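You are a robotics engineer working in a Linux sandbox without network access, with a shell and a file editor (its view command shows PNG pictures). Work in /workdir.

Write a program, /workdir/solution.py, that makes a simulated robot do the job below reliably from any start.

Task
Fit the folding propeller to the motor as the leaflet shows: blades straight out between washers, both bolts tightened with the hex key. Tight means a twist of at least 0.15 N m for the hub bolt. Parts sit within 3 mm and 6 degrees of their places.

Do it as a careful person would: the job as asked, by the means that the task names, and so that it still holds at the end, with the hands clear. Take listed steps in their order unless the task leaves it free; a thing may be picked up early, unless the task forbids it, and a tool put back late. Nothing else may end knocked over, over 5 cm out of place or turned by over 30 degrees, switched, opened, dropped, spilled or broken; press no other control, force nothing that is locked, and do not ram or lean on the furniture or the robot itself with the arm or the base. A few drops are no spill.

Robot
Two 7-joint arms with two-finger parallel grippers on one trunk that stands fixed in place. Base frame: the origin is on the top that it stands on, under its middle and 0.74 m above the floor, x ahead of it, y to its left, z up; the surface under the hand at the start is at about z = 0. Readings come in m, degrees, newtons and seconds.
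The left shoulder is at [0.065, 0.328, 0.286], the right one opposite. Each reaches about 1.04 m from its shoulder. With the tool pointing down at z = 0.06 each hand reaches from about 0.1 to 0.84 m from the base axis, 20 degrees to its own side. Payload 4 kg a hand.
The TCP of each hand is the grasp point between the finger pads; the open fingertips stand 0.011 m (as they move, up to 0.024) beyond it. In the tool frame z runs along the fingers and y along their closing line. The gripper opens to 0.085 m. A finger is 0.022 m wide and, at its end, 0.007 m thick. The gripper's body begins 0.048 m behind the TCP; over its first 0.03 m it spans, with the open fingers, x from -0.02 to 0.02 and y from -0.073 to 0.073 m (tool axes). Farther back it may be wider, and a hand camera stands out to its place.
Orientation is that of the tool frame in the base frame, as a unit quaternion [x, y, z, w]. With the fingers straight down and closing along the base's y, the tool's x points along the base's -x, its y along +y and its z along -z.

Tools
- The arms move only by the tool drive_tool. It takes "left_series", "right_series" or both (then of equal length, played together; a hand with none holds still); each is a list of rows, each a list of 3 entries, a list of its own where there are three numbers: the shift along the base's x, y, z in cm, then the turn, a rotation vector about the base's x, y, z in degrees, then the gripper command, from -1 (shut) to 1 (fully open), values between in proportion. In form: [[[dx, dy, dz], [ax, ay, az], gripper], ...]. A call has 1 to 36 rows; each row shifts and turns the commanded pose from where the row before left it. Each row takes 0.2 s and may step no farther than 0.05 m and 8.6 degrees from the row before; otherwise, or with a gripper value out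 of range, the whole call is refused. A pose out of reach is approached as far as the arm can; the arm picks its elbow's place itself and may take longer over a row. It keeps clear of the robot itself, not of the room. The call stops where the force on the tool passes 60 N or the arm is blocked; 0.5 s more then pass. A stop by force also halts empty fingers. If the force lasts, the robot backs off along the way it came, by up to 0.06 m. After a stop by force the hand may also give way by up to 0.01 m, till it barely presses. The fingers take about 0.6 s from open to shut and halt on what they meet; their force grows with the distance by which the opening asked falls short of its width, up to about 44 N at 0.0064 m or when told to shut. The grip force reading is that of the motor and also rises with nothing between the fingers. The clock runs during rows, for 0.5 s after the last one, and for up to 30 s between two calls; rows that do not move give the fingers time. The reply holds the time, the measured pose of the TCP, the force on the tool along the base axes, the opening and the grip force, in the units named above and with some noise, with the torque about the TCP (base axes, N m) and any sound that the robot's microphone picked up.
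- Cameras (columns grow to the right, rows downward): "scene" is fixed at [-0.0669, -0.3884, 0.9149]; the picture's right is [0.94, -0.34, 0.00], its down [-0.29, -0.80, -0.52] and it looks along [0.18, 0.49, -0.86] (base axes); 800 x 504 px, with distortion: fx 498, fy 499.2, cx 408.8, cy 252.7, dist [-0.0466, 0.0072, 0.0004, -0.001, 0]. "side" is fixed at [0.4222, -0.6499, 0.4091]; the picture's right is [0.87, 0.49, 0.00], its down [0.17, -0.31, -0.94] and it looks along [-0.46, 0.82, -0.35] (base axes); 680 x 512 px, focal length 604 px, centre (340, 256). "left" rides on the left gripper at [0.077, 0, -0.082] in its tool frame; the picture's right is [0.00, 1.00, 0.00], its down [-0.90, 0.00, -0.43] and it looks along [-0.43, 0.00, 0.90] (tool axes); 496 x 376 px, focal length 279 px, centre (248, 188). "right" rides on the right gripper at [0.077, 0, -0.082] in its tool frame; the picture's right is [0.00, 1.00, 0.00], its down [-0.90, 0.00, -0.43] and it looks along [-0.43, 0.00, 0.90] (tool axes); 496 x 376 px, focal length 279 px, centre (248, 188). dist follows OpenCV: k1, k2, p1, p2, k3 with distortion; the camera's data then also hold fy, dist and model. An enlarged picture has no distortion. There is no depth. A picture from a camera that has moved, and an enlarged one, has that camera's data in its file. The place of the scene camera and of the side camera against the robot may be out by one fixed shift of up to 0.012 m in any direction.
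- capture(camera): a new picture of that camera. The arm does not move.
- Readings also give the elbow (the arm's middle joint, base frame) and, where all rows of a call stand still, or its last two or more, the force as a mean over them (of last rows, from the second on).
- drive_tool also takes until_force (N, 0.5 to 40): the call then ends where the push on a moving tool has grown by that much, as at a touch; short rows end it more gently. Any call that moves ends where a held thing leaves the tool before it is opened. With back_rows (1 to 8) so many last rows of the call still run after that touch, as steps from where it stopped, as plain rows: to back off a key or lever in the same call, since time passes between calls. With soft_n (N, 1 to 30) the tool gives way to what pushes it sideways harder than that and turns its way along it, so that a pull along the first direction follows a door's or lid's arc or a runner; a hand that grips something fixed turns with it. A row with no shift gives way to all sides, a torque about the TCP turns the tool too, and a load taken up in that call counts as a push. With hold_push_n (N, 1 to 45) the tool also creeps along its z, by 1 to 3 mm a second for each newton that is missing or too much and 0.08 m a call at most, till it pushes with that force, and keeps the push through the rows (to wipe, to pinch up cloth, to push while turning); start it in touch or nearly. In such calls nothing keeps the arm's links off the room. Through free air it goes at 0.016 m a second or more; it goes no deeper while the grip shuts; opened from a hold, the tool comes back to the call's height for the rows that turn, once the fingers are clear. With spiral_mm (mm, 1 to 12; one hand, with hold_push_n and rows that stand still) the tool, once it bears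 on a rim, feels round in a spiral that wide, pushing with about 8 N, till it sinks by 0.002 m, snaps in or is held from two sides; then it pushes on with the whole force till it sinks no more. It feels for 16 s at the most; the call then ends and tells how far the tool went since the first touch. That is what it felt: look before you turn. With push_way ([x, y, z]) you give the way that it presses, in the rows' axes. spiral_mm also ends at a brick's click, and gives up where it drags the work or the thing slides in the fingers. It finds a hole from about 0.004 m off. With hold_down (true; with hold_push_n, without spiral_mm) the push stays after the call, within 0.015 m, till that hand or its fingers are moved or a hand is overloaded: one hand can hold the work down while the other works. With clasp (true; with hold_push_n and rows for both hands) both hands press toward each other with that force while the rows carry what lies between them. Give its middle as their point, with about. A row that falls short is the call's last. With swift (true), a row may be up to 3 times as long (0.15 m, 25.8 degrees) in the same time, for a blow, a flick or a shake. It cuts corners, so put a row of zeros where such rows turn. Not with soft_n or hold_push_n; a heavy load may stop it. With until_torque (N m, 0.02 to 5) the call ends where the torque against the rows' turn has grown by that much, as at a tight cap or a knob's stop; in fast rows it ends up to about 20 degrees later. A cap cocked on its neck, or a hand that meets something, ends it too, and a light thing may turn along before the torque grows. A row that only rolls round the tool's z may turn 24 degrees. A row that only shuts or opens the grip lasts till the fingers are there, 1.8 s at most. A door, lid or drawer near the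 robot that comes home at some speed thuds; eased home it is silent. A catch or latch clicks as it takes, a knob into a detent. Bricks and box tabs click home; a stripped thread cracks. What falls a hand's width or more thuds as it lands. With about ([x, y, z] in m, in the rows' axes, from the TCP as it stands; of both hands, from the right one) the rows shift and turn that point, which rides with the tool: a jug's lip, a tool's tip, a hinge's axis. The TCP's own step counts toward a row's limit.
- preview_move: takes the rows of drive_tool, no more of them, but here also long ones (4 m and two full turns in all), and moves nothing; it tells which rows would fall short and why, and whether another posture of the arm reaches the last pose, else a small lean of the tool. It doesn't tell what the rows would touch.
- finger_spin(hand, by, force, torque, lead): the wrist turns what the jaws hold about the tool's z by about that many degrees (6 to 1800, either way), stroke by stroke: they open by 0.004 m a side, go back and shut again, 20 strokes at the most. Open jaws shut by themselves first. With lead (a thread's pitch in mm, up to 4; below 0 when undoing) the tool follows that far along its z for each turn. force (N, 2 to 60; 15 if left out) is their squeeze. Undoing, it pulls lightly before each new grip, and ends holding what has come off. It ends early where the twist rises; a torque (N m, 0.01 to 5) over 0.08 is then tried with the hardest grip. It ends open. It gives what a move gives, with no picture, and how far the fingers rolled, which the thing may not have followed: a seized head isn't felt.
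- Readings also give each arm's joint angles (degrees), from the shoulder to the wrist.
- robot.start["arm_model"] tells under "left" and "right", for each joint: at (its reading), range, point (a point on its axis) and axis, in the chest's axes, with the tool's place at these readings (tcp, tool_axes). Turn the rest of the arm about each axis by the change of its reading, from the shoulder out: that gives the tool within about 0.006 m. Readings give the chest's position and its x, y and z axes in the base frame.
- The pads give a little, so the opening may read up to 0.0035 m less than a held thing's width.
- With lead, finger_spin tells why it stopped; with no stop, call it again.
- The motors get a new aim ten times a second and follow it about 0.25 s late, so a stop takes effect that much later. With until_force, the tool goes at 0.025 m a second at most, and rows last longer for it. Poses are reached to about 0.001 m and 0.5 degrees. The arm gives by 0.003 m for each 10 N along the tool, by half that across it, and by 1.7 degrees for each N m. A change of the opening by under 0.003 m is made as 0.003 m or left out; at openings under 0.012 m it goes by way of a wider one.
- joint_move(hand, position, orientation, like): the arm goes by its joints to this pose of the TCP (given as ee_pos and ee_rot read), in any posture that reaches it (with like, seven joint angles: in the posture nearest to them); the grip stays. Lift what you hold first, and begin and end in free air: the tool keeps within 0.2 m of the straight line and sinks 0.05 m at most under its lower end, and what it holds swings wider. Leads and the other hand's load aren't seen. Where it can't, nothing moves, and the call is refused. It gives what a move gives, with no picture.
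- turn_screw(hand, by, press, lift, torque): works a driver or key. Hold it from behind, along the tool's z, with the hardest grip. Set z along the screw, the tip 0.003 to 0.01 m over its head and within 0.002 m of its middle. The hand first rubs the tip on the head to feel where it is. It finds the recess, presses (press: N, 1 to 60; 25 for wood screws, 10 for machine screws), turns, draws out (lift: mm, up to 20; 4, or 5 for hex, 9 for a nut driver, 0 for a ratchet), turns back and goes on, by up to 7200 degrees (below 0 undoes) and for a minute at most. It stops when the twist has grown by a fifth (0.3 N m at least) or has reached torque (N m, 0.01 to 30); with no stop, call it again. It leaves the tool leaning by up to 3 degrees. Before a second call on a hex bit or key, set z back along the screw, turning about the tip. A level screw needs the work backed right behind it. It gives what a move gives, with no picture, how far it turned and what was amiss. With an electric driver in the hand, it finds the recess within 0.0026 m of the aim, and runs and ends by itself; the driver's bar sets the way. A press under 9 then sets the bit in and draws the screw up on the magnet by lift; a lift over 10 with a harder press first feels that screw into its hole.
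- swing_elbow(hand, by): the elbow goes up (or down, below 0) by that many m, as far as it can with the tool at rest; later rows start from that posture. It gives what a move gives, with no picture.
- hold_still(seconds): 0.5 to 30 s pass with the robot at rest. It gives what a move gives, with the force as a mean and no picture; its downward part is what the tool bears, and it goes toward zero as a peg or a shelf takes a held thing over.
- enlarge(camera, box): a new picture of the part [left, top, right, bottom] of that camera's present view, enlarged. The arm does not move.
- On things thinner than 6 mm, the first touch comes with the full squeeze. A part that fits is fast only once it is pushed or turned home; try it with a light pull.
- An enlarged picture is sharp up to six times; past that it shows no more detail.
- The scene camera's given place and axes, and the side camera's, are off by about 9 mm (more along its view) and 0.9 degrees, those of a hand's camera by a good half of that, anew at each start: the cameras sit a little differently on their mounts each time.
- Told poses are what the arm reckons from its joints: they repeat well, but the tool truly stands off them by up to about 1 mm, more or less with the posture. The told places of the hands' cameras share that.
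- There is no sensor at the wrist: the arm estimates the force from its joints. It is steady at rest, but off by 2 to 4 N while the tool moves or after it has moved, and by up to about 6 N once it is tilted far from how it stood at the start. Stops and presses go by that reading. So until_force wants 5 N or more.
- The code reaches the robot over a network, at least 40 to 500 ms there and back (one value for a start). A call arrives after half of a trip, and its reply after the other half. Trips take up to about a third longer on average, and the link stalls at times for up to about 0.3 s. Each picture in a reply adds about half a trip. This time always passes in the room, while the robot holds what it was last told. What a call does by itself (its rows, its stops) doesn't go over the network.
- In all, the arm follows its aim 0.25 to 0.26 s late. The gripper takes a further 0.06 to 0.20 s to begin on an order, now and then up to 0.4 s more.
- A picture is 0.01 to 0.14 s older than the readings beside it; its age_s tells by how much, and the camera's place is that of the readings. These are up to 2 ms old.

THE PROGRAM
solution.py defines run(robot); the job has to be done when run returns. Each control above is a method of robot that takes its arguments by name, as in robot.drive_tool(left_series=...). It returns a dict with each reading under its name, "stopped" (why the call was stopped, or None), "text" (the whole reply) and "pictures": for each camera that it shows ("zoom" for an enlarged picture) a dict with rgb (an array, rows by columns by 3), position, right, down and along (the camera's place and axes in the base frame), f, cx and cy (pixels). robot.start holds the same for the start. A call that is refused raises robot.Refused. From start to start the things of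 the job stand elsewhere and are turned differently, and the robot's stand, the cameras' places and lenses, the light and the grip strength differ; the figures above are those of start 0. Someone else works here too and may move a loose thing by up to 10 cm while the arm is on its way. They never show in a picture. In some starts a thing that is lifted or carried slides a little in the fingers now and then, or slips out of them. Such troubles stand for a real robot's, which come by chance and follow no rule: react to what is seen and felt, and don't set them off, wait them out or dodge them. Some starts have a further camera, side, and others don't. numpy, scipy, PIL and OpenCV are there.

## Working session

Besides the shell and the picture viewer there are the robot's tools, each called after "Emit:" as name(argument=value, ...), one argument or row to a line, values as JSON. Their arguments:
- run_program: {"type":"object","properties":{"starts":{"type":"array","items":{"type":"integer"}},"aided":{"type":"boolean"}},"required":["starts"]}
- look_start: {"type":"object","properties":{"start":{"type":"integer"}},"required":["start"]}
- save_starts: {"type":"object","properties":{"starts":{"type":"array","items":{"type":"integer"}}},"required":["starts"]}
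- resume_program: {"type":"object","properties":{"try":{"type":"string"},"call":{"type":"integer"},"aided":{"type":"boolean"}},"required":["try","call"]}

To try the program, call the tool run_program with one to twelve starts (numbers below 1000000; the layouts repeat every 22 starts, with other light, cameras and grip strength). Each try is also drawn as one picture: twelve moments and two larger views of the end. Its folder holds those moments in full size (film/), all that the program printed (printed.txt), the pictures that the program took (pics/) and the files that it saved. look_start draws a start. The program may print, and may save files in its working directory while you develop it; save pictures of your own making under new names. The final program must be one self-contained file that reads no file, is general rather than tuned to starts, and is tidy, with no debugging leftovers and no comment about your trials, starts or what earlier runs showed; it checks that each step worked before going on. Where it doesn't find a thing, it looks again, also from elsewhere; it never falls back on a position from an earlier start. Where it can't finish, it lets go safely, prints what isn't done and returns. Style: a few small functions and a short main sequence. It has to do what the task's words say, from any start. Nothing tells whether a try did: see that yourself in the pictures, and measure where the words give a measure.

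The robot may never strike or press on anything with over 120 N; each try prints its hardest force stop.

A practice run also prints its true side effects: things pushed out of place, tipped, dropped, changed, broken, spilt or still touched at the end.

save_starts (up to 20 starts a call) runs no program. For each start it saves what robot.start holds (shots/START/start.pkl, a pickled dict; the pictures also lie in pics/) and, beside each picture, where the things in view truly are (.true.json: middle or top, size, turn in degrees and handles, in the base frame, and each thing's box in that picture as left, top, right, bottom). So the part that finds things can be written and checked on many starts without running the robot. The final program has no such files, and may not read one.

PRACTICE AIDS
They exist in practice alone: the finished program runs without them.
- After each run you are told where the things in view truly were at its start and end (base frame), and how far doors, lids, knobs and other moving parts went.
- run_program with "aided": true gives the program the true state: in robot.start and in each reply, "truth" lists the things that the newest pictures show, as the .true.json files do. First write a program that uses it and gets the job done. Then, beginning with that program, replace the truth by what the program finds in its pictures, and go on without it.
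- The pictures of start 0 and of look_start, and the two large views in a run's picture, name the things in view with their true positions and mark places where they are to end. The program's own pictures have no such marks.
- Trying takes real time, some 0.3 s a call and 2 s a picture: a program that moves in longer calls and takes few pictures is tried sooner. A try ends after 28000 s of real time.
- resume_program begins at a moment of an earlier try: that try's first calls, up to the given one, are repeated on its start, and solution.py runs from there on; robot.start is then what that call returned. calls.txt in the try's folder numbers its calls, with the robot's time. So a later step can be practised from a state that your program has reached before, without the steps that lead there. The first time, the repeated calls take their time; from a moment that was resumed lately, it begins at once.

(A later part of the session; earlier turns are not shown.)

```bash
cd /workdir/dev; cat src/h_handling.py
```

```text
# ---------------------------------------------------------------- handling

FROM_AFAR = 5.0     # how far off a part may seem when it is seen from a lookout
ASIDE = np.array([at(*shift) for radius in (20, 40, 60) for shift in circle(radius, 0, corners=12)])
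PECKS = [(0, 0)] * 2 + [tuple(p[:2]) for r, count in ((0.9, 6), (1.9, 8), (2.9, 9)) for p in circle(r, 0, corners=count)]
LEANS = (0, 3, -3, 6, -6, 1.5, -1.5)        # where the tip of a bolt may be that has tipped between the fingers


def close_up(arm, thing):
    """An enlarged picture of a thing, or of a blade's root."""
    points = thing.shape.points
    return arm.zoom(put(thing.pose, points[points[:, 0] < 70]), 20 if thing.shape is BOLT else 13, thing.shape)


def look_again(room, arm, thing):
    """Measures a thing anew from close by."""
    arm.jaws(LOOKING)
    shape, view, others = thing.shape, close_up(arm, thing), room.solids(but=thing)
    if shape in (WASHER, BOLT) and slant(thing.pose) > 3:
        (sure, T), least = stray_fit(view, shape, view.project(thing.middle()), others), 0.4
    else:
        hidden, doubt = [solid for solid in others if solid[:, 2].max() > thing.middle()[2]], doubt_in(shape, thing.pose)
        rolled = BLADE_ROLLED if shape is BLADE and thing.face_up is False else at()
        guesses = [at(z=z) @ thing.pose @ rolled for z in ((0, -6, 6) if doubt[2] > 2 else (0,))]
        fit = match(view, shape, guesses, 8, doubt, hidden)
        sure, T, least = fit.quality, fit.pose @ inv(rolled), 0.75 if shape is BOLT else 0.6
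    if sure < least:
        raise Lost(thing)
    thing.pose = T


def feel_down(arm, depth):
    """Lowers the hand till it, or what it holds, touches. Tells whether it did within the depth."""
    return bool(arm.move(at(z=-depth) @ arm.aim, stride=1.5, until_force=7))


def pick(room, thing, stop):
    """Takes a part up. Gives the stop at which it can be put back."""
    arm, grip, tries = stop.arm, stop.grasp, room.misses_at(thing)
    arm.jaws(LOOKING)
    travel(room, arm, stop.posture)
    room.misses.append(stop)
    with suppress(*[Lost] * (tries > 0)):       # found here a second time, it is only hidden from this side
        look_again(room, arm, thing)
    change = min((step_between(stop.pose, thing.pose @ at(yaw=spin)) for spin in thing.shape.spins), key=lambda s: norm(s[3:]))
    if norm(change[:3]) > 9 or norm(change[3:]) > 12:
        raise Trouble(f"the {thing.shape.name} has moved")
    thing.pose = nudged(stop.pose, change)
    tool = thing.pose @ inv(grip.in_hand)
    arm.jaws(grip.opening)
    try:
        arm.move(at(z=14) @ tool)
        touched = feel_down(arm, 14 + grip.delve)
        if touched and arm.tool[2, 3] > tool[2, 3] + 2.5:
            raise Trouble(f"the hand met something above the {thing.shape.name}")
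        if touched and thing.shape is WASHER:
            arm.move(at(z=-1.5) @ arm.tool)         # or the fingertips would ride up over it
        if thing.shape is BOLT and not thing.is_fallen():
            arm.jaws(0, 17)                         # the first squeeze turns its head square, and tips it
        arm.jaws(*(33, 30, 27, 24) * (thing.shape is WASHER), 0)       # snapped at, a washer jumps away
        if abs(arm.gap + 1 - grip.width) > 4:
            arm.jaws(grip.opening)
            raise Lost(thing)
        arm.part, arm.in_hand, arm.least_gap, thing.step = thing, inv(arm.tool) @ thing.pose, arm.gap - 4, None
        back = stop._replace(pose=at(z=grip.drop) @ arm.held)
    finally:
        arm.move(at(z=RISE) @ tool)
    room.misses.pop()
    return back


def marks_of(base):
    return put(base.pose, np.vstack([loop for loop, _ in MARKS[base.shape].rims]))


def base_at(room, T):
    """The thing that has a seat at the pose T, or None for a plain place."""
    bases = [plate for plate in room.every(PLATE) if plate.step] + [room.the(RIG), room.the(TRAY)]
    return next((base for base in bases if norm(marks_of(base)[:, :2] - T[:2, 3], axis=1).min() < 25), None)


def seat_on(base, T):
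    """The pose T in the frame of a base, centred on the hole or post that it is meant for."""
    seat = inv(base.pose) @ T
    for centre in (loop.mean(0)[:2] for loop, _ in MARKS[base.shape].rims):
        if norm(centre - seat[:2, 3]) < 8:
            seat[:2, 3] = centre
    return seat


def free_poses(room, arm, poses):
    """Those of the poses, all close by, to which the hand can bring what it holds."""
    space = Space(room, arm, without=arm.part)
    return (T for T in poses if min(space.clearances(arm.chain.polished(arm.joints[None], T @ inv(arm.in_hand)))) > 3)


def vantage(room, arm, marks, T):
    """A pose near T for the held part, at which the camera sees the marks past it."""
    view, part = arm.wide_view, arm.part

    def sight(S):
        tool = S @ inv(arm.in_hand)
        view.camera = tool @ arm.mount
        solids = [put(tool, solid) for solid in finger_solids(arm.gap)] + part.shape.placed(S) + room.solids(but=part)
        return min(view.shows(marks + (0, 0, 0.5), view.cover(solids, 1)).mean(), 0.45) - distance(S, T) / 400

    return next(free_poses(room, arm, takewhile(lambda S: S is not T, sorted([T, *(ASIDE @ T)], key=sight, reverse=True))), T)


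def check_hold(arm):
    """Measures how the part sits in the fingers."""
    shape = arm.part.shape
    lean, (slip, turn) = 0.3 if shape is BOLT else 3, (0.1, 0.01) if shape.spins is ROUND else (1, 2)
    fit = match(close_up(arm, arm.part), shape, [arm.held], 8, (3, 3, slip, lean, lean, turn))
    if fit.quality > 0.5:
        arm.in_hand = inv(arm.tool) @ fit.pose


def check_key_hold(room, arm, T):
    """The same for the key, which may have swung or slid. Its dark tip needs a place near T with plain ground behind it."""
    sight = (arm.held - arm.tool @ arm.mount)[:3, 3]
    clutter = np.vstack([put(thing.pose, thing.shape.points) for thing in room.things if thing is not arm.part])
    clutter, fits = clutter[clutter[:, 2] > 12], []
    shifts = [pose((0, 0, KEY_LONG - 12 - slip), (0, swing, 0)) @ at(z=12 - KEY_LONG)
              for slip, swing in product((0, 4, 8), np.arange(-15, 16, 1.5))]
    plainest = sorted(ASIDE @ T, key=lambda S: -norm(np.cross(clutter - S[:3, 3], sight), axis=1).min())
    for S in [*islice(free_poses(room, arm, plainest), 4), T]:
        arm.bring(S)
        fit = match(close_up(arm, arm.part), HELD_KEY, arm.held @ np.array(shifts), 8, (3, 3, 2, 3, 3, 2))
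        fits.append((fit.quality, inv(arm.tool) @ fit.pose))
        if fit.quality > 0.88:
            break
    arm.in_hand = finest([(0.7, arm.in_hand), *fits])[1]


def line_up(room, arm, base, seat):
    """Measures the held part and the base that has its seat. Gives the height at which it is clear of the base."""
    goal, marks = base.pose @ seat, marks_of(base)
    marks = marks[norm(marks[:, :2] - goal[:2, 3], axis=1) < (70 if base.shape is not TRAY else 10)]
    clear = max(marks[:, 2].max() - goal[2, 3], 0) + 4
    above = at(z=clear + 4) @ goal
    arm.bring(vantage(room, arm, marks, above))
    view = arm.zoom(marks.mean(0), np.ptp(marks[:, :2], axis=0).max() / 2 + 18)
    turn = 0.5 if base.shape is PLATE else 0.01        # the long edges of the others have shown their turn better
    fit = match(view, MARKS[base.shape], [base.pose], 6, (4, 4, 0.05, 0.01, 0.01, turn), room.solids(but=base))
    if fit.quality > 0.6:
        base.pose = fit.pose
    if arm.part.shape is KEY:
        check_key_hold(room, arm, above)
    else:
        check_hold(arm)
    return clear


def lower_onto(room, arm, goal):
    """Lowers the held part to its goal, feeling round for the seat where it catches. Gives the goal as found."""
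    base = base_at(room, goal)
    if not base:
        arm.bring(at(z=14) @ goal)
        feel_down(arm, 15)
        return goal
    seat, across = seat_on(base, goal), np.cross(arm.tool[:3, 1], (0, 0, 1))[:2]
    for attempt, peck in enumerate([*np.outer(LEANS, across), *PECKS[8:16]] if arm.part.shape is BOLT else PECKS):
        if attempt in (0, 1, 8, 16):
            clear = line_up(room, arm, base, seat)
        above = at(*peck, clear) @ base.pose @ seat
        arm.bring(above)
        feel_down(arm, clear + 1)
        if arm.held[2, 3] < goal[2, 3] + max(1.8, 0.4 * (clear - 4)):
            return base.pose @ seat
        arm.bring(above)
    raise Trouble(f"the {arm.part.shape.name} does not go onto its seat")


def set_down(room, stop):
    arm, part = stop.arm, stop.arm.part
    travel(room, arm, stop.posture)
    height, goal = arm.tool[2, 3], stop.pose
    try:
        with suppress(Lost):        # it may have dropped into its seat
            goal = lower_onto(room, arm, goal)
            for T in way_on(part.shape, goal, stop.grasp)[0]:
                arm.move(T)
        part.pose, arm.part = at(z=-stop.grasp.drop) @ goal, None
        arm.jaws(stop.grasp.opening)
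        for T in way_on(part.shape, goal, stop.grasp)[1]:
            arm.move(T)
    finally:
        arm.rise_to(height)
    if not part.face_up:
        raise Lost(part)        # it has to be looked at from all sides
    look_again(room, arm, part)


def let_go(arm):
    """If there is something between the shut fingers, lowers it till it rests, wherever that is, and opens."""
    if arm.grip == -1 and arm.gap > 1.5:
        arm.part, height = None, arm.tool[2, 3]
        arm.move(at(z=-height) @ arm.tool, stride=20, until_force=7)
        arm.jaws(arm.gap + 12)
        arm.rise_to(height)


def carry(room, thing, move):
    """Takes a part from one stop to another. If it can't be set down there, it goes back."""
    back = pick(room, thing, move.first)
    try:
        set_down(room, move.second)
    except Trouble:
        if back.arm.part:
            set_down(room, back)
        raise


def drag(room, thing):
    """Presses the shut fingertips on a part that can't be grasped where it is, and draws it into the open."""
    arm, posture, tool, shift = plan_drag(room, thing)
    outside = at(*shift[:2], 6) @ tool
    arm.jaws(0)
    travel(room, arm, posture)
    arm.move(outside)
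    if not arm.move(at(z=6) @ tool, stride=5, until_force=12):
        feel_down(arm, 18)
        arm.move(at(z=-1.5) @ arm.tool)
        arm.move(at(*shift) @ arm.aim, stride=5, until_force=20)
    arm.move(outside)
    arm.rise_to(tool[2, 3] + RISE)
    thing.pose = at(*shift) @ thing.pose
    raise Lost(thing)


def straighten(room, blade, goal):
    """Turns a blade that is on its post, but off its rest, back onto it. That undoes any tightening."""
    arm, posture, (_, first, *swing, above) = plan_swing(room, blade, goal)
    arm.jaws(60)
    travel(room, arm, posture)
    if not arm.move(first, stride=5, until_force=7):
        arm.jaws(50, 45, 40, 0)
        for T in swing:
            arm.move(T, stride=5, until_force=15)
        arm.jaws(60)
    arm.rise_to(above[2, 3])
    for bolt in room.every(BOLT):
        bolt.firm = bolt.tight = False
    blade.pose = goal
    look_down_on(room, blade)


def next_places(room, thing, goal):
    """Where a part may go next: to its goal, or to where it is stood up, turned over or looked at first."""
    if thing.is_fallen() and thing.shape is KEY:
        return [goal @ at(yaw=yaw) for yaw in range(0, 180, 30)]
    if thing.is_fallen():
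        sleeves = [room.the(TRAY).pose @ T for T in SLEEVES]
        return [T for T in sleeves if all(distance(T, bolt.pose) > 5 for bolt in room.every(BOLT))]
    if thing.face_up:
        return [goal]
    return [T if thing.face_up is None else on_end(thing.shape, T) for T in resting_places(room, thing)]


def check_seat(room, thing, step, slack=2.5):
    """Marks a part as fitted if it was last seen in the step's seat, to within the slack. Tells whether it was."""
    goal, mark = room.the(step.base).pose @ step.seat, at()
    turn = min(norm(step_between(goal, thing.pose @ at(yaw=spin))[3:]) for spin in thing.shape.spins)
    askew = {BLADE: min(1.2 + room.setbacks / 3, 2.5), PLATE: 3, KEY: 20}.get(thing.shape, 10)
    if thing.shape is KEY:      # it may lean in its tube, and its handle shows best
        mark, slack = at(z=KEY_LONG - 9), 9
    if distance(goal @ mark, thing.pose @ mark) < slack and turn < askew:
        thing.step = step.number
    return thing.step == step.number


def is_in_the_way(room, thing):
    """Whether a part lies on the motor's stand."""
    x, y, _ = put(inv(room.the(RIG).pose) @ thing.pose, thing.shape.points).T
    return ((abs(x) < 200) & (abs(y) < 52)).any()


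def fit_part(room, step):
    """Moves a loose part to its seat, or a step toward it. One that has fallen on the motor comes first."""
    goal = room.the(step.base).pose @ step.seat
    loose = sorted((thing for thing in room.every(step.shape) if not thing.step),
                   key=lambda thing: distance(thing.pose, goal) + 30 * slant(thing.pose))
    loose = [thing for thing in loose if is_in_the_way(room, thing) and room.setbacks < 8] or loose
    if check_seat(room, loose[0], step):
        return
    for blade in (thing for thing in loose if thing.shape is BLADE and distance(thing.pose, goal) < 8):
        straighten(room, blade, goal)
        check_seat(room, blade, step, FROM_AFAR)
        return
    for thing in loose:
        stubborn = room.misses_at(thing) > 3 and DICE.random() < 0.5
        if not stubborn and not room.is_under_blade(thing) and (move := plan_move(room, thing, next_places(room, thing, goal))):
            carry(room, thing, move)
            check_seat(room, thing, step)
            return
    if step.shape in LYING and not loose[-1].is_fallen():
        raise Trouble(f"neither arm can bring a {step.shape.name} to its place")
    drag(room, loose[-1])
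```

```bash
cd /workdir/dev; cat src/g_finding.py src/b_shapes.py
```

```text
# ---------------------------------------------------------------- finding

LOOKOUTS = [[(190, 620, 480), (190, 130, 480)],       # for the left arm
            [(290, 760, 450), (300, 330, 480), (60, 560, 500), (70, 110, 520)]]
SURE = 0.62                             # a sighting that is as sure as this is believed at once
FLAT = (6, 6, 0.2, 0.05, 0.05, 4)       # the doubt in the pose of a thing that lies on a known level


def lookout(room, arm, place):
    """The best posture that has the arm's camera look down from a place, between its merit and the arm. Or None."""
    space, options = Space(room, arm, 15), []
    for yaw, lean in product(range(0, 360, 45), (0, -12)):
        bonus = 3 * arm.busy + lean / 4 - 6 * np.sqrt(np.sin(np.radians(yaw / 2)))
        found = postures_for(space, [at(*place, yaw) @ pointing_down(25.6 + lean) @ at(*-arm.mount[:3, 3])], OPEN)
        options += [(merit + bonus - effort(posture, arm.joints) / 2, posture, arm) for merit, posture in found]
    return finest(options)


def outlooks(room, near=None):
    """Takes a camera to one lookout after another, first to those round a place. Yields its arm at each."""
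    close = [] if near is None else [(room.arms, at(*near[:2]) @ (*p, 1)) for p in ((0, 0, 300), *circle(120, 320, corners=4))]
    far = [([arm], np.multiply(place, (1, side, 1)))
           for places in LOOKOUTS for arm, side in zip(room.arms, (1, -1)) for place in places]
    for arms, place in close + far:
        if found := finest(lookout(room, arm, place[:3]) for arm in arms):
            _, posture, arm = found
            with suppress(Trouble):
                arm.jaws(OPEN)
                travel(room, arm, posture)
                yield arm


def masked(room, view, solids=()):
    view.hand += [*room.robot_solids(), *solids]
    return view


def doubt_in(shape, T):
    """The doubt in the pose of a thing at rest. Where it is level, its height and slant are known."""
    level = any(abs(slant(T) - slant(S)) < 0.4 for S in (at(), BOLT_LYING, BOLT_TIPPED, KEY_LYING, KEY_UPENDED))
    turn = 4 if shape.spins is not ROUND else 10 if slant(T) > 30 and shape is BOLT else 0.01
    return (*FLAT[:5], turn) if level else (6, 6, 2 if shape.spins is ROUND else 5, 4, 4, turn)


def laid_out(view, shape, poses, pixel, solids):
    """The poses on the bare table, each shifted so that the pixel shows the thing's middle.

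    They rest on the solids there, but not on those that stand higher over them than a step.
    """
    level, middle, found = view.sample(view.cover(solids, 0), pixel[None, None].round()).item(), shape.points.mean(0), {}
    for T, step in product(poses, (2, 14)):
        S = at(z=level) @ T
        for _ in range(2):
            ceiling = put(S, shape.points)[:, 2].min() + step
            S = at(*(view.ground(pixel, put(S, middle)[2]) - put(T, middle))[:2]) @ T
            S = rested(put(S, shape.points), [solid for solid in solids if solid[:, 2].max() < ceiling]) @ S
        found[S.round(2).tobytes()] = S
    return list(found.values())


def blobs(room, view, shape):
    """The middles of the patches of a shape's first colour that are as large as a fingernail and not accounted for."""
    colour, marks = shape.paint[0]
    windings = [rig.solids()[1] for rig in room.every(RIG) if colour == "orange"]
    known = view.cover(windings + [solid for thing in room.every(shape) for solid in thing.solids()])
    _, _, stats, middles = cv2.connectedComponentsWithStats((view.colours[colour] * (known == 0)).astype(np.uint8))
    for pixel, area in zip(middles[1:], stats[1:, 4]):
        place = view.ground(pixel, marks[0, 2])
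        if 150 < area / view.scale(place) ** 2 < 4000 and room.on_table(place):
            yield pixel


def painted_things(room, views, shape):
    """The poses at which the views show a painted shape standing on the table, the clearest first."""
    turns, mark, fits = np.array([at(z=TRAY_TOP * (shape is KEY), yaw=yaw) for yaw in range(0, 360, 3)]), shape.paint[0][1].mean(0), []
    for view, pixel in [(view, pixel) for view in views for pixel in blobs(room, view, shape)]:
        poses = at(*view.ground(pixel, put(turns[0], mark)[2])[:2]) @ turns @ at(*-mark[:2])
        if agreement(views, shape, poses).max() > 0.65:
            score, T = best_painted(views, shape, poses, (3, 3, 0, 0, 0, 1))
            fit = max((match(view, shape, [T], 5, FLAT) for view in views), key=lambda fit: fit.quality * min(fit.seen, 100))
            if score > 0.75 and fit.quality > 0.6:
                fits.append((score + fit.quality, fit.pose))
    return [T for _, T in sorted(fits, key=lambda fit: -fit[0])]


def joint_fit(views, shape, T, doubt=(5, 5, 5, 10, 10, 4)):
    return refine([(view, view.cover(view.hand)) for view in views], shape, T, doubt)


def best_lean(views, shape, T):
    """The best fit in several views, at any slant, that leaves a shape's first colour about where the pose T has it."""
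    mark = at(*shape.paint[0][1].mean(0))
    leans = product(range(-48, 49, 8 if shape is KEY else 24), (0, -4, 4))
    guesses = [T @ mark @ pose(turn=(roll, pitch, 0)) @ inv(mark) for roll, pitch in leans]
    for _ in range(3):
        fit = max((joint_fit(views, shape, S) for S in guesses), key=lambda fit: fit.quality)
        guesses = [fit.pose]
    upright = at(*(fit.pose @ mark)[:2, 3], TRAY_TOP * (shape is KEY), heading(fit.pose[:, 0])) @ at(*-mark[:2, 3])
    level = joint_fit(views, shape, upright, FLAT)
    return level if level.quality > fit.quality - 0.1 and fit.pose[2, 3] < 12 else fit


def fallen_things(room, views, shape):
    """Yields the poses, at any height and slant, at which two or more views show a large thing, each after how surely."""
    turns = np.array([at(yaw=yaw) @ pose(turn=(0, pitch, 0)) for yaw in range(0, 360, 4) for pitch in range(-32, 33, 8)])
    for looks, turned in RESTS[shape]:
        mark = looks.paint[0][1].mean(0)
        for pixel in blobs(room, views[-1], looks):
            poses = np.vstack([at(*views[-1].ground(pixel, z)) @ turns @ at(*-mark) for z in range(4, 220, 5)])
            lowest = (poses[:, 2, :3] @ looks.points[::20].T).min(1) + poses[:, 2, 3]
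            score, T = best_painted(views, looks, poses[(lowest > -8) & (lowest < 95)], (3, 3, 3, 1, 1, 1))
            if score > 0.7:
                fit = best_lean(views, looks, T)
                yield min(fit.quality, *agreement(views, looks, fit.pose[None])) - 0.1, fit.pose @ turned


def look_round(room, thing):
    """Measures a large thing from all sides, and tells a blade's or the plate's faces apart."""
    points = put(thing.pose, thing.shape.points)
    views = [masked(room, arm.zoom(points, 40)) for arm in islice(outlooks(room, thing.middle()), 5)]
    shape, turned = min(RESTS[thing.shape], key=lambda rest: abs(slant(rest[1]) - slant(thing.pose)))
    T = best_lean(views, shape, thing.pose @ inv(turned)).pose @ turned
    thing.pose = at(z=max(0, -put(T, thing.shape.points)[:, 2].min())) @ T
    if on_bare_table := shape in (BLADE, PLATE) and room.room_round(thing, [T]) > 4:
        thing.pose = at(*T[:2, 3], 0, heading(T[:, 0]))
    if shape is PLATE:
        thing.face_up = all(agreement([view], BLANK_FACE, thing.pose[None]) < 0.85 for view in views)
    elif on_bare_table:
        fits = [joint_fit(views, BLADE, thing.pose @ S) for S in (at(), BLADE_ROLLED)]
        thing.face_up = bool(np.mean([fit.pose[2, 1] for fit in fits]) > BLADE_ROLLED[2, 1] / 3)
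    elif shape is BLADE:
        thing.face_up = None        # only on the bare table does it show


def swung_fit(views, T):
    """The best fit of a blade that has swung about its post from the pose T."""
    poses = np.array([T @ at(yaw=yaw) @ pose(turn=(0, pitch, 0)) for yaw in np.arange(-120, 120, 0.5) for pitch in (-3, 0, 4)])
    return joint_fit(views, BLADE, poses[agreement(views, BLADE, poses).argmax()], (1, 1, 1, 3, 3, 3))


def look_down_on(room, thing):
    """Measures a part on the motor from above, as far as those on top of it let it show."""
    hidden = [solid for other in room.things if other.middle()[2] > thing.middle()[2] + 2 for solid in other.solids()]
    views = []
    for arm in islice(outlooks(room, thing.middle()), 4):
        fit = match(arm.zoom(put(thing.pose, thing.shape.points), 15, thing.shape), thing.shape, [thing.pose], 5, FLAT, hidden)
        if fit.quality < 0.6 and thing.shape is BLADE:
            views.append(masked(room, arm.snap(), hidden))
            fit = swung_fit(views, thing.pose) if len(views) > 2 else fit
        if fit.quality > 0.6:
            thing.pose = fit.pose
            return
    raise Lost(thing)


def find_leaflet(room, views):
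    """The leaflet stands behind the motor, on the side to which the tray has the key."""
    behind = at(*room.the(RIG).pose[:3, 3], heading(room.the(TRAY).pose[:, 0]))
    poses = [behind @ at(*DICE.uniform((40, -220, 0, -35), (320, 220, 0, 35))) for _ in range(20000)]
    score, T = best_painted(views, LEAFLET, poses, (14, 14, 0, 0, 0, 4))
    fit = joint_fit(views, LEAFLET, T, FLAT)
    return [fit.pose] if score + fit.quality > 1.25 - 0.02 * len(views) else []


def table_outline(views):
    """The corners of the green top, as far as the views show it."""
    pixels = [np.argwhere(cv2.erode(view.colours["green"], np.ones((7, 7))))[::7, ::-1] for view in views]
    return cv2.convexHull(np.float32([view.ground(p, 0)[:2] for view, some in zip(views, pixels) for p in some]))


def survey(room):
    """Looks the table over from above, till all the large things are found."""
    large, views = (RIG, TRAY, KEY, BLADE, PLATE), []
    for arm in outlooks(room):
        views.append(masked(room, arm.snap()))
        if len(views) < 4:
            continue
        room.table = table_outline(views)
        for shape in filter(room.lacks, large):
            room.add(shape, painted_things(room, views, shape))
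        if room.every(RIG) and room.every(TRAY) and room.lacks(LEAFLET):
            room.add(LEAFLET, find_leaflet(room, views))
        if not any(map(room.lacks, (*large, LEAFLET))):
            break
    if any(map(room.lacks, (RIG, TRAY, LEAFLET))):
        raise Trouble("the motor, the tray and the leaflet are not all to be seen")
    room.unknown = 45.0


def spots(view, mask, size):
    """The pixels where something of about this size is whiter than its ground, the plainest first."""
    span, white = size * view.scale(view.ground(view.centre, 0)), view.rgb.min(2)
    odd = cv2.subtract(white, cv2.medianBlur(white, min(2 * int(1.2 * span) + 1, 255))).astype(np.float32)
    odd = cv2.GaussianBlur(odd * (mask == 0), (0, 0), span / 3)
    peaks = np.argwhere((odd == cv2.dilate(odd, np.ones((int(span / 1.5),) * 2))) & (odd > 2))
    return sorted(peaks[:, ::-1].astype(float), key=lambda p: -odd[int(p[1]), int(p[0])])[:8]


def is_empty(view, sleeve):
    """An empty sleeve shows its black bore."""
    top = sleeve @ at(z=SLEEVE_TOP - TRAY_TOP)
    inside = view.brightness(put(top, np.vstack([circle(radius, 0) for radius in (1, 2, 3, 4)])))
    return np.percentile(inside, 20) < 0.65 * np.median(view.brightness(put(top, circle(12, 0))))


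def likeness(view, shape, fit, mask):
    """How surely a fit shows a washer or a bolt: both are lighter than the ground round them, and have no strong colour."""
    on, beside = (put(fit.pose, marks) for _, marks in shape.paint)
    lighter = min(np.median(view.brightness(on)) / np.median(view.brightness(beside)) - 1, 0.5)
    coloured = view.sample(sum(view.colours[hue] for hue in ("red", "orange", "yellow")), view.project(on)[None]).mean()
    in_sight = view.shows(put(fit.pose, shape.points), mask).mean()
    return (min(fit.quality, 0.35 + 1.5 * lighter) + lighter / 4) * min(1, in_sight / 0.8) - max(0, coloured - 0.3)


def stray_fit(view, shape, pixel, solids):
    """The likeliest pose in which a washer or a bolt has come to rest about a pixel, after its likeness."""
    if shape is BOLT:
        poses = [at(yaw=yaw) @ T for yaw in ROUND for T in (BOLT_LYING, BOLT_TIPPED)] + [pose((0, 0, BOLT_LONG), (180, 0, 0))]
    else:
        poses = [at()] + [at(yaw=yaw) @ pose((0, 0, z), (0, lean, 0)) for yaw in ROUND[::2] for z, lean in ((5.6, 22), (13, 60))]
        poses += [at(yaw=yaw) @ pose((0, 0, 14.2), (0, 88, 0)) for yaw in ROUND]
    poses = laid_out(view, shape, poses, pixel, solids)
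    mask = view.cover(view.hand + [solid for solid in solids if solid[:, 2].max() > poses[0][2, 3] + 7])
    trials = sorted((slide(view, shape, T, mask, 7) for T in poses), key=lambda trial: -trial[0])
    fits = [refine([(view, mask)], shape, T, doubt_in(shape, T)) for _, T in trials[:10]]
    fits = [(likeness(view, shape, fit, mask) + 0.06 * (slant(fit.pose) < 1), fit) for fit in fits]
    sure, fit = max(fits, key=lambda f: f[0] + f[1].quality - 0.5 * (slant(f[1].pose) > 150))     # a bolt's head alone fits any way up
    return sure, fit.pose


def small_things(room, arm, view, shape):
    """Yields the poses of the washers or bolts that an enlarged view shows, each after how surely. The seated ones come first."""
    seats = [room.the(TRAY).pose @ T for T in (PEGS if shape is WASHER else SLEEVES)]
    seats += [plate.pose @ T for plate in room.every(PLATE) for T in HOLES if plate.step and shape is BOLT]
    for seat in seats:
        fit = match(view, shape, [seat], 3, FLAT)
        if fit.quality > 0.75 and fit.seen > 20 and (shape is WASHER or not is_empty(view, seat)):
            yield fit.quality, fit.pose
    known = [thing for other in (WASHER, BOLT, LEAFLET) for thing in room.every(other) if room.lies_open(thing)]
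    mask = view.cover(view.hand + [solid for thing in known for solid in thing.solids()])
    pixels = [pixel for pixel in spots(view, mask, 30 if shape is WASHER else 18) if room.on_table(view.ground(pixel, 5))]
    for sure, T in sorted((stray_fit(view, shape, pixel, room.solids()) for pixel in pixels), key=lambda stray: -stray[0]):
        if sure > 0.5:
            place = Thing(shape, T).middle()
            close = arm.zoom(place, 40, shape)
            yield stray_fit(close, shape, close.project(place), room.solids())


def sightings(room, arm, views, shape, near):
    """Yields the poses at which an arm's camera may see a shape from its lookout, each after how surely."""
    if shape in RESTS:
        yield from sorted(fallen_things(room, views, shape) if len(views) > 1 else (), key=lambda seen: -seen[0])
        return
    for tile in sorted(product((-1, 0, 1), repeat=2), key=norm):
        place = views[-1].ground(views[-1].centre + tile * views[-1].size / 3, 0) if any(tile) else near
        if room.on_table(place, -60):
            yield from small_things(room, arm, masked(room, arm.zoom(place, 115, shape)), shape)


def believed(room, shape, near):
    """Yields the poses at which a shape is seen, first about a place, then all over the table.

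    The longer it looks the less it asks, and it asks more at a place where it has been sure before.
    """
    views, hunches = [], []
    for count, arm in enumerate(outlooks(room, near)):
        least, views = max(SURE - 0.015 * count, 0.48), [*views[-2:], masked(room, arm.snap())]
        for sure, T in sightings(room, arm, views, shape, near):
            hunches.append((sure - min(0.1, 0.04 * sum(distance(T, S) < 10 for S in room.finds)), T))
            if hunches[-1][0] > SURE:
                yield T
        yield from (T for sure, T in sorted(hunches, key=lambda hunch: -hunch[0]) if sure > least)


def search(room, shape, near):
    """Looks for the lacking things of a shape."""
    known = len(room.things)
    room.add(shape, believed(room, shape, near))
    if room.lacks(shape):
        raise Trouble(f"a {shape.name} is nowhere to be seen")
    for thing in room.things[known:]:
        room.finds.append(thing.pose)
        if shape in RESTS:
            look_round(room, thing)


def survey_tray(room):
    """Measures the tray from close by, and finds the washers and bolts."""
    tray = room.the(TRAY)
    for arm in islice(outlooks(room, put(tray.pose, (-85, 0, 0))), 1):
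        views = {shape: masked(room, arm.zoom(put(tray.pose, (-85, 0, TRAY_TOP)), 115, shape)) for shape in (WASHER, BOLT)}
        fit = match(views[BOLT], TRAY, [tray.pose], 12, FLAT)
        if fit.quality > 0.6:
            tray.pose = fit.pose
        for shape, view in views.items():
            room.add(shape, (T for sure, T in small_things(room, arm, view, shape) if sure > SURE))
    for shape in filter(room.lacks, COUNT):
        search(room, shape, tray.middle())


# ---------------------------------------------------------------- shapes

POST = 27.0         # from the motor's axis to each post
REST = 177.0        # from the motor's axis to each blade rest
BAR_TOP, POST_TOP, RIG_TOP = 52.0, 70.3, 8.0
TRAY_TOP, SLEEVE_TOP, TUBE_TOP = 5.0, 12.5, 45.0
WASHER_THICK, ROOT_THICK, PLATE_THICK = 2.5, 10.0, 8.0
SHANK, BOLT_LONG, PITCH = 12.0, 20.0, 1.25
BLADE_LONG, KEY_LONG = 234.5, 122.0
PEGS = [at(x, y, 15.0) for x in (-103, -150) for y in (-25, 25)]     # in the tray's frame
SLEEVES = [at(-60, y, TRAY_TOP) for y in (-25, 25)]
HOLES = [at(x, 0, 1) for x in (POST, -POST)]                         # in the clamp plate's frame


class Shape:
    """A rigid thing, as convex solids, and the edges and colours by which a picture shows it.

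    rims: closed edges, each with 1 if it is brighter inside, -1 if darker, 0 if either.
    outlined: the solids whose silhouette counts as an edge too, each with the same kind of number.
    paint: pairs of a colour and points that show it. A search begins from the first colour.
    spins: the turns about z that leave the thing looking the same.
    """

    def __init__(self, name, solids=(), rims=(), outlined=(), paint=(), spins=(0,), spacing=3.0):
        self.name, self.solids, self.rims, self.outlined = name, solids, rims, outlined
        self.paint, self.spins = paint, spins
        self.boxes = bounds(solids) if solids else None
        self.points = np.vstack([skin(s, spacing) for s in solids]) if solids else None

    def placed(self, T):
        return [put(T, s) for s in self.solids]


def blade_solids():
    """The root ring, then the airfoil between stations of x, half chord, half thickness, twist and height."""
    stations = [(13, 10.7, 3, 0, 6), (35, 12.1, 2.7, 7, 6), (60, 20, 2.5, 17, 6.3), (90, 22, 2.2, 15, 6),
                (130, 20, 1.9, 11, 5.3), (170, 16.6, 1.5, 8, 4.6), (207, 12.2, 1.2, 4, 4.2),
                (227.5, 8, 1, 3, 4), (234.5, 3.3, 0.8, 3, 4)]
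    cuts = [put(pose((x, 0, z), (twist, 0, 0)), circle(1, 0, corners=12)[:, ::-1] * (0, chord, thick))
            for x, chord, thick, twist, z in stations]
    return [rod(16, 0, ROOT_THICK)] + [np.vstack(pair) for pair in zip(cuts, cuts[1:])]


def rig_solids():
    """The base plate, the motor with its bar and posts, and the blade rests with their lips."""
    motor = [block((-200, 200), (-52, 52), (RIG_TOP - 1, RIG_TOP)), rod(46, RIG_TOP, 42),
             block((-8, 8), (-54, 54), (RIG_TOP, 30))]
    bar = [prism(oval(BAR_TOP), 42)] + [rod(6.5, BAR_TOP, POST_TOP, x) for x in (-POST, POST)]
    rests = [block((x - 8, x + 8), (-26, 26), (RIG_TOP, 54)) for x in (-REST, REST)]
    lips = [block((x - 8, x + 8), (y - 2, y + 2), (54, 60)) for x in (-REST, REST) for y in (-24, 24)]
    return motor + bar + rests + lips


def tray_solids():
    """The base plate, the key's tube, the washers' pegs and the bolts' sleeves."""
    pegs = [rod(6.5, TRAY_TOP, 18, *T[:2, 3]) for T in PEGS]
    sleeves = [rod(6.5, TRAY_TOP, SLEEVE_TOP, *T[:2, 3]) for T in SLEEVES]
    return [block((-180, 30), (-51.8, 51.8), (TRAY_TOP - 1, TRAY_TOP)), rod(6.5, TRAY_TOP, TUBE_TOP)] + pegs + sleeves


def frame(xs, ys, z):
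    return block(xs, ys, (z,))[[0, 1, 3, 2]]


def leaflet_face(heights, ys):
    return np.array([(0.57 * z, y, z) for z in heights for y in ys], float)


def fallen_key(name, T, blue):
    """The key as it rests in the pose T, with points that show its handle."""
    return Shape(name, KEY.placed(T), outlined=list(zip(KEY.placed(T), (0, -1))),
                 paint=[("blue", put(T, blue)), ("dim", put(T, block((0,), (0,), 50 + 45 * ALONG)))])


ROUND = tuple(range(0, 360, 15))
BOLT_SOLIDS = [rod(6.5, SHANK, BOLT_LONG), np.vstack([rod(3.7, 1.8, SHANK), circle(2.2, 0)])]
KEY_SOLIDS = [rounded(block((-35, 35), (-4, 4), (KEY_LONG - 13, KEY_LONG - 5)), 5), prism(circle(3.46, KEY_LONG - 18, corners=6), 0)]
ALONG = np.linspace(-1, 1, 9)
BOLT_LYING = pose((-BOLT_LONG / 2, 0, 6.5), (0, 90, 0))             # on its side, the head toward +x
BOLT_TIPPED = pose((-9.6, 0, 3.1), (0, 74.5, 0))                    # the same, with the tip on the ground
BLADE_ROLLED = pose((0, 0, 2.2), (-12.5, 2.5, 0))                   # how a blade seems to rest when it lies upside down
KEY_LYING = pose((-85, 0, 3.0), (0, 87, 0)) @ at(yaw=90)            # on its side, with the handle flat
KEY_UPENDED = pose((0, 0, KEY_LONG), (180, 0, 0))                   # standing on its handle

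WASHER = Shape("washer", [rod(15, 0, WASHER_THICK)], spins=ROUND,
               rims=[(circle(15, WASHER_THICK), 1), (circle(7, WASHER_THICK), -1)],
               paint=[("light", circle(11, WASHER_THICK)), ("shade", circle(18, 0))])
BLADE = Shape("blade", blade_solids(), outlined=[(solid, 0) for solid in blade_solids()[1:]], spacing=4,
              rims=[(circle(6.9, ROOT_THICK), 0), (circle(16, ROOT_THICK), 0)],
              paint=[("orange", block((209, 216, 223), (-4, 4), (5,))), ("dark", circle(11, ROOT_THICK, corners=8)),
                     ("dark", block(120 + 75 * ALONG, (-9, 0, 9), (6,)))])
PLATE = Shape("clamp plate", [prism(oval(PLATE_THICK), 0)], spins=(0, 180),
              rims=[(oval(PLATE_THICK), 0)] + [(circle(4.3, PLATE_THICK, x), 0) for x in (-POST, POST)],
              paint=[("red", block(34 * ALONG, (-10, 10), (PLATE_THICK,))), ("red", block((-39, 39), (-3, 3), (PLATE_THICK,)))])
BOLT = Shape("bolt", BOLT_SOLIDS, outlined=[(solid, 1) for solid in BOLT_SOLIDS], spins=ROUND, spacing=2,
             rims=[(circle(6.45, BOLT_LONG), 0)],
             paint=[("light", np.vstack([block((0,), (-4, 0, 4), (14, 16, 18)), block((0,), (-2, 0, 2), (3, 6, 9))])),
                    ("shade", np.vstack([block((0,), (-8.5, 8.5), (13, 16, 19)), block((0,), (-6, 6), (3, 6, 9))]))])
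KEY = Shape("hex key", KEY_SOLIDS, outlined=list(zip(KEY_SOLIDS, (0, -1))), spins=(0, 180),
            paint=[("blue", block(35 * ALONG, (-4, 4), (KEY_LONG - 3,)))])
RIG = Shape("motor", rig_solids(), spacing=4,
            rims=[(frame((-200, 200), (-52, 52), RIG_TOP), 0), (oval(BAR_TOP), 1)],
            paint=[("yellow", block((x - 4, x + 4), 20 * ALONG, (54,))) for x in (-REST, REST)])
TRAY = Shape("tray", tray_solids(), rims=[(frame((-180, 30), (-51.8, 51.8), TRAY_TOP), 0)],
             paint=[("blue", block((-3, 3), (-3, 3), (TRAY_TOP + KEY_LONG - 3,))),
                    ("grey", block(-95 + 75 * ALONG, (-44, 0, 44), (TRAY_TOP,))),
                    ("green", block(-95 + 75 * ALONG, (-58, 58), (0,))),
                    ("grey", block((-176,), 8 * ALONG, (TRAY_TOP,))), ("green", block((-186,), 8 * ALONG, (0,)))])
LEAFLET = Shape("leaflet", [np.vstack([leaflet_face((0, 265), (-210, 210)), block((190,), (-210, 210), (0,))])], spacing=20,
                rims=[(leaflet_face((2, 263), (-210, 210))[[0, 1, 3, 2]], 1)],
                paint=[*product(("grey", "paper"), [leaflet_face((3, 10, 25, 50), np.linspace(-206, 206, 22))]),
                       *product(("green", "bare"), [block((-4, -12, -30), np.linspace(-206, 206, 22), (0,))]),
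                       ("grey", leaflet_face((4, 10, 20, 40, 70, 100), (-206, -190, 190, 206))),
                       ("green", block((-2, 3), (-260, -230, -214, 214, 230, 260), (0,)))])

BLANK_FACE = Shape("underside", paint=[("red", block(12 * ALONG, 3.5 * ALONG, (PLATE_THICK,)))])     # where the plate says TOP
HEAD = Shape("bolt head", rims=[(circle(6.4, 0), 1)])
HELD_KEY = Shape("held key", KEY_SOLIDS, outlined=KEY.outlined + [(prism(circle(3.46, 5, corners=6), 0), -1)] * 3)  # tip weighs most
LYING_KEY = fallen_key("lying key", KEY_LYING, block(35 * ALONG, (6,), (KEY_LONG - 13, KEY_LONG - 5)))
UPENDED_KEY = fallen_key("upended key", KEY_UPENDED, block(35 * ALONG, (-4, 4), (KEY_LONG - 15,)))

LYING = {BOLT: BOLT_LYING, KEY: KEY_LYING}      # things that are used upright
RESTS = {       # the ways in which a large thing may come to rest: how it looks then, and its pose in that shape's frame
    BLADE: [(BLADE, at())], PLATE: [(PLATE, at())], KEY: [(KEY, at()), (LYING_KEY, KEY_LYING), (UPENDED_KEY, KEY_UPENDED)]}
COUNT = {RIG: 1, TRAY: 1, KEY: 1, LEAFLET: 1, BLADE: 2, PLATE: 1, WASHER: 4, BOLT: 2}
MARKS = {       # what shows, from close by, where the seats on a thing are
    PLATE: PLATE,
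    RIG: Shape("posts", rims=[(circle(4.7, POST_TOP, x), -1) for x in (-POST, POST)]),
    TRAY: Shape("bores", rims=[(circle(3.7, SLEEVE_TOP, *T[:2, 3]), -1) for T in SLEEVES] + [(circle(4.1, TUBE_TOP), -1)])}


def finger_reach(gap):
    """How far the fingertips stand beyond the TCP."""
    return np.interp(gap, (0, 21, 30, 42.4, 64.5, 85.3), (24, 24, 23.5, 22.3, 18, 11))


def finger_solids(gap):
    """Pads, finger backs and lower links, in the tool's frame."""
    g, tip = gap / 2, finger_reach(gap)
    sizes = [(11, 6.5, 38, 0), (8, 13, 45, 6), (14, 31, 62, 39)]
    return [block((-x, x), (side * g, side * (g + thick)), (tip - back, tip - front))
            for x, thick, back, front in sizes for side in (-1, 1)]


def hand_boxes(gap):
    """The whole hand up to the wrist, in the tool's frame."""
    tip, wide = finger_reach(gap), 61 + 0.14 * gap
    waist = (gap / 2 + 31 + wide) / 2
    body = [block((-19, 19), (-waist, waist), (tip - 76, tip - 60)), block((-8, 8), (-wide, wide), (-92, tip - 74)),
            block((-19, 19), (-42, 42), (-100, -48)), block((-53, -30), (-16, 16), (-120, -81)),
            block((37, 97), (-14, 14), (-118, -82)), block((30, 79), (-44, 44), (-168, -134))]
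    tubes = [(0, 0, -195, 0, 0, 65, 38), (0, 0, -295, 0, 0, 15, 46)]
    return np.vstack([bounds(finger_solids(gap) + body), tubes])


def pad_marks(gap):
    """The light flanks of both pads, as the hand's camera sees them."""
    tip = finger_reach(gap) - 3.8
    flanks = [block((11,), (s * (gap / 2 + 1.37), s * (gap / 2 + 6.38)), (tip - 33.8, tip)) for s in (-1, 1)]
    return Shape("fingers", rims=[(flank[[0, 1, 3, 2]], 0) for flank in flanks])


MAST = np.vstack([beads((0, 0, -10), (0, 0, 15), 50), beads((0, 0, 50), (0, 0, 80), 42),
                  beads((-110, -18, 100), (55, -18, 100), 15), beads((-110, 18, 100), (55, 18, 100), 15),
                  beads((-10, 0, 110), (-170, 0, 730), 23), beads((-170, 0, 730), (-170, 0, 850), 25),
                  beads((-130, -60, 880), (-130, 60, 880), 90)])
```

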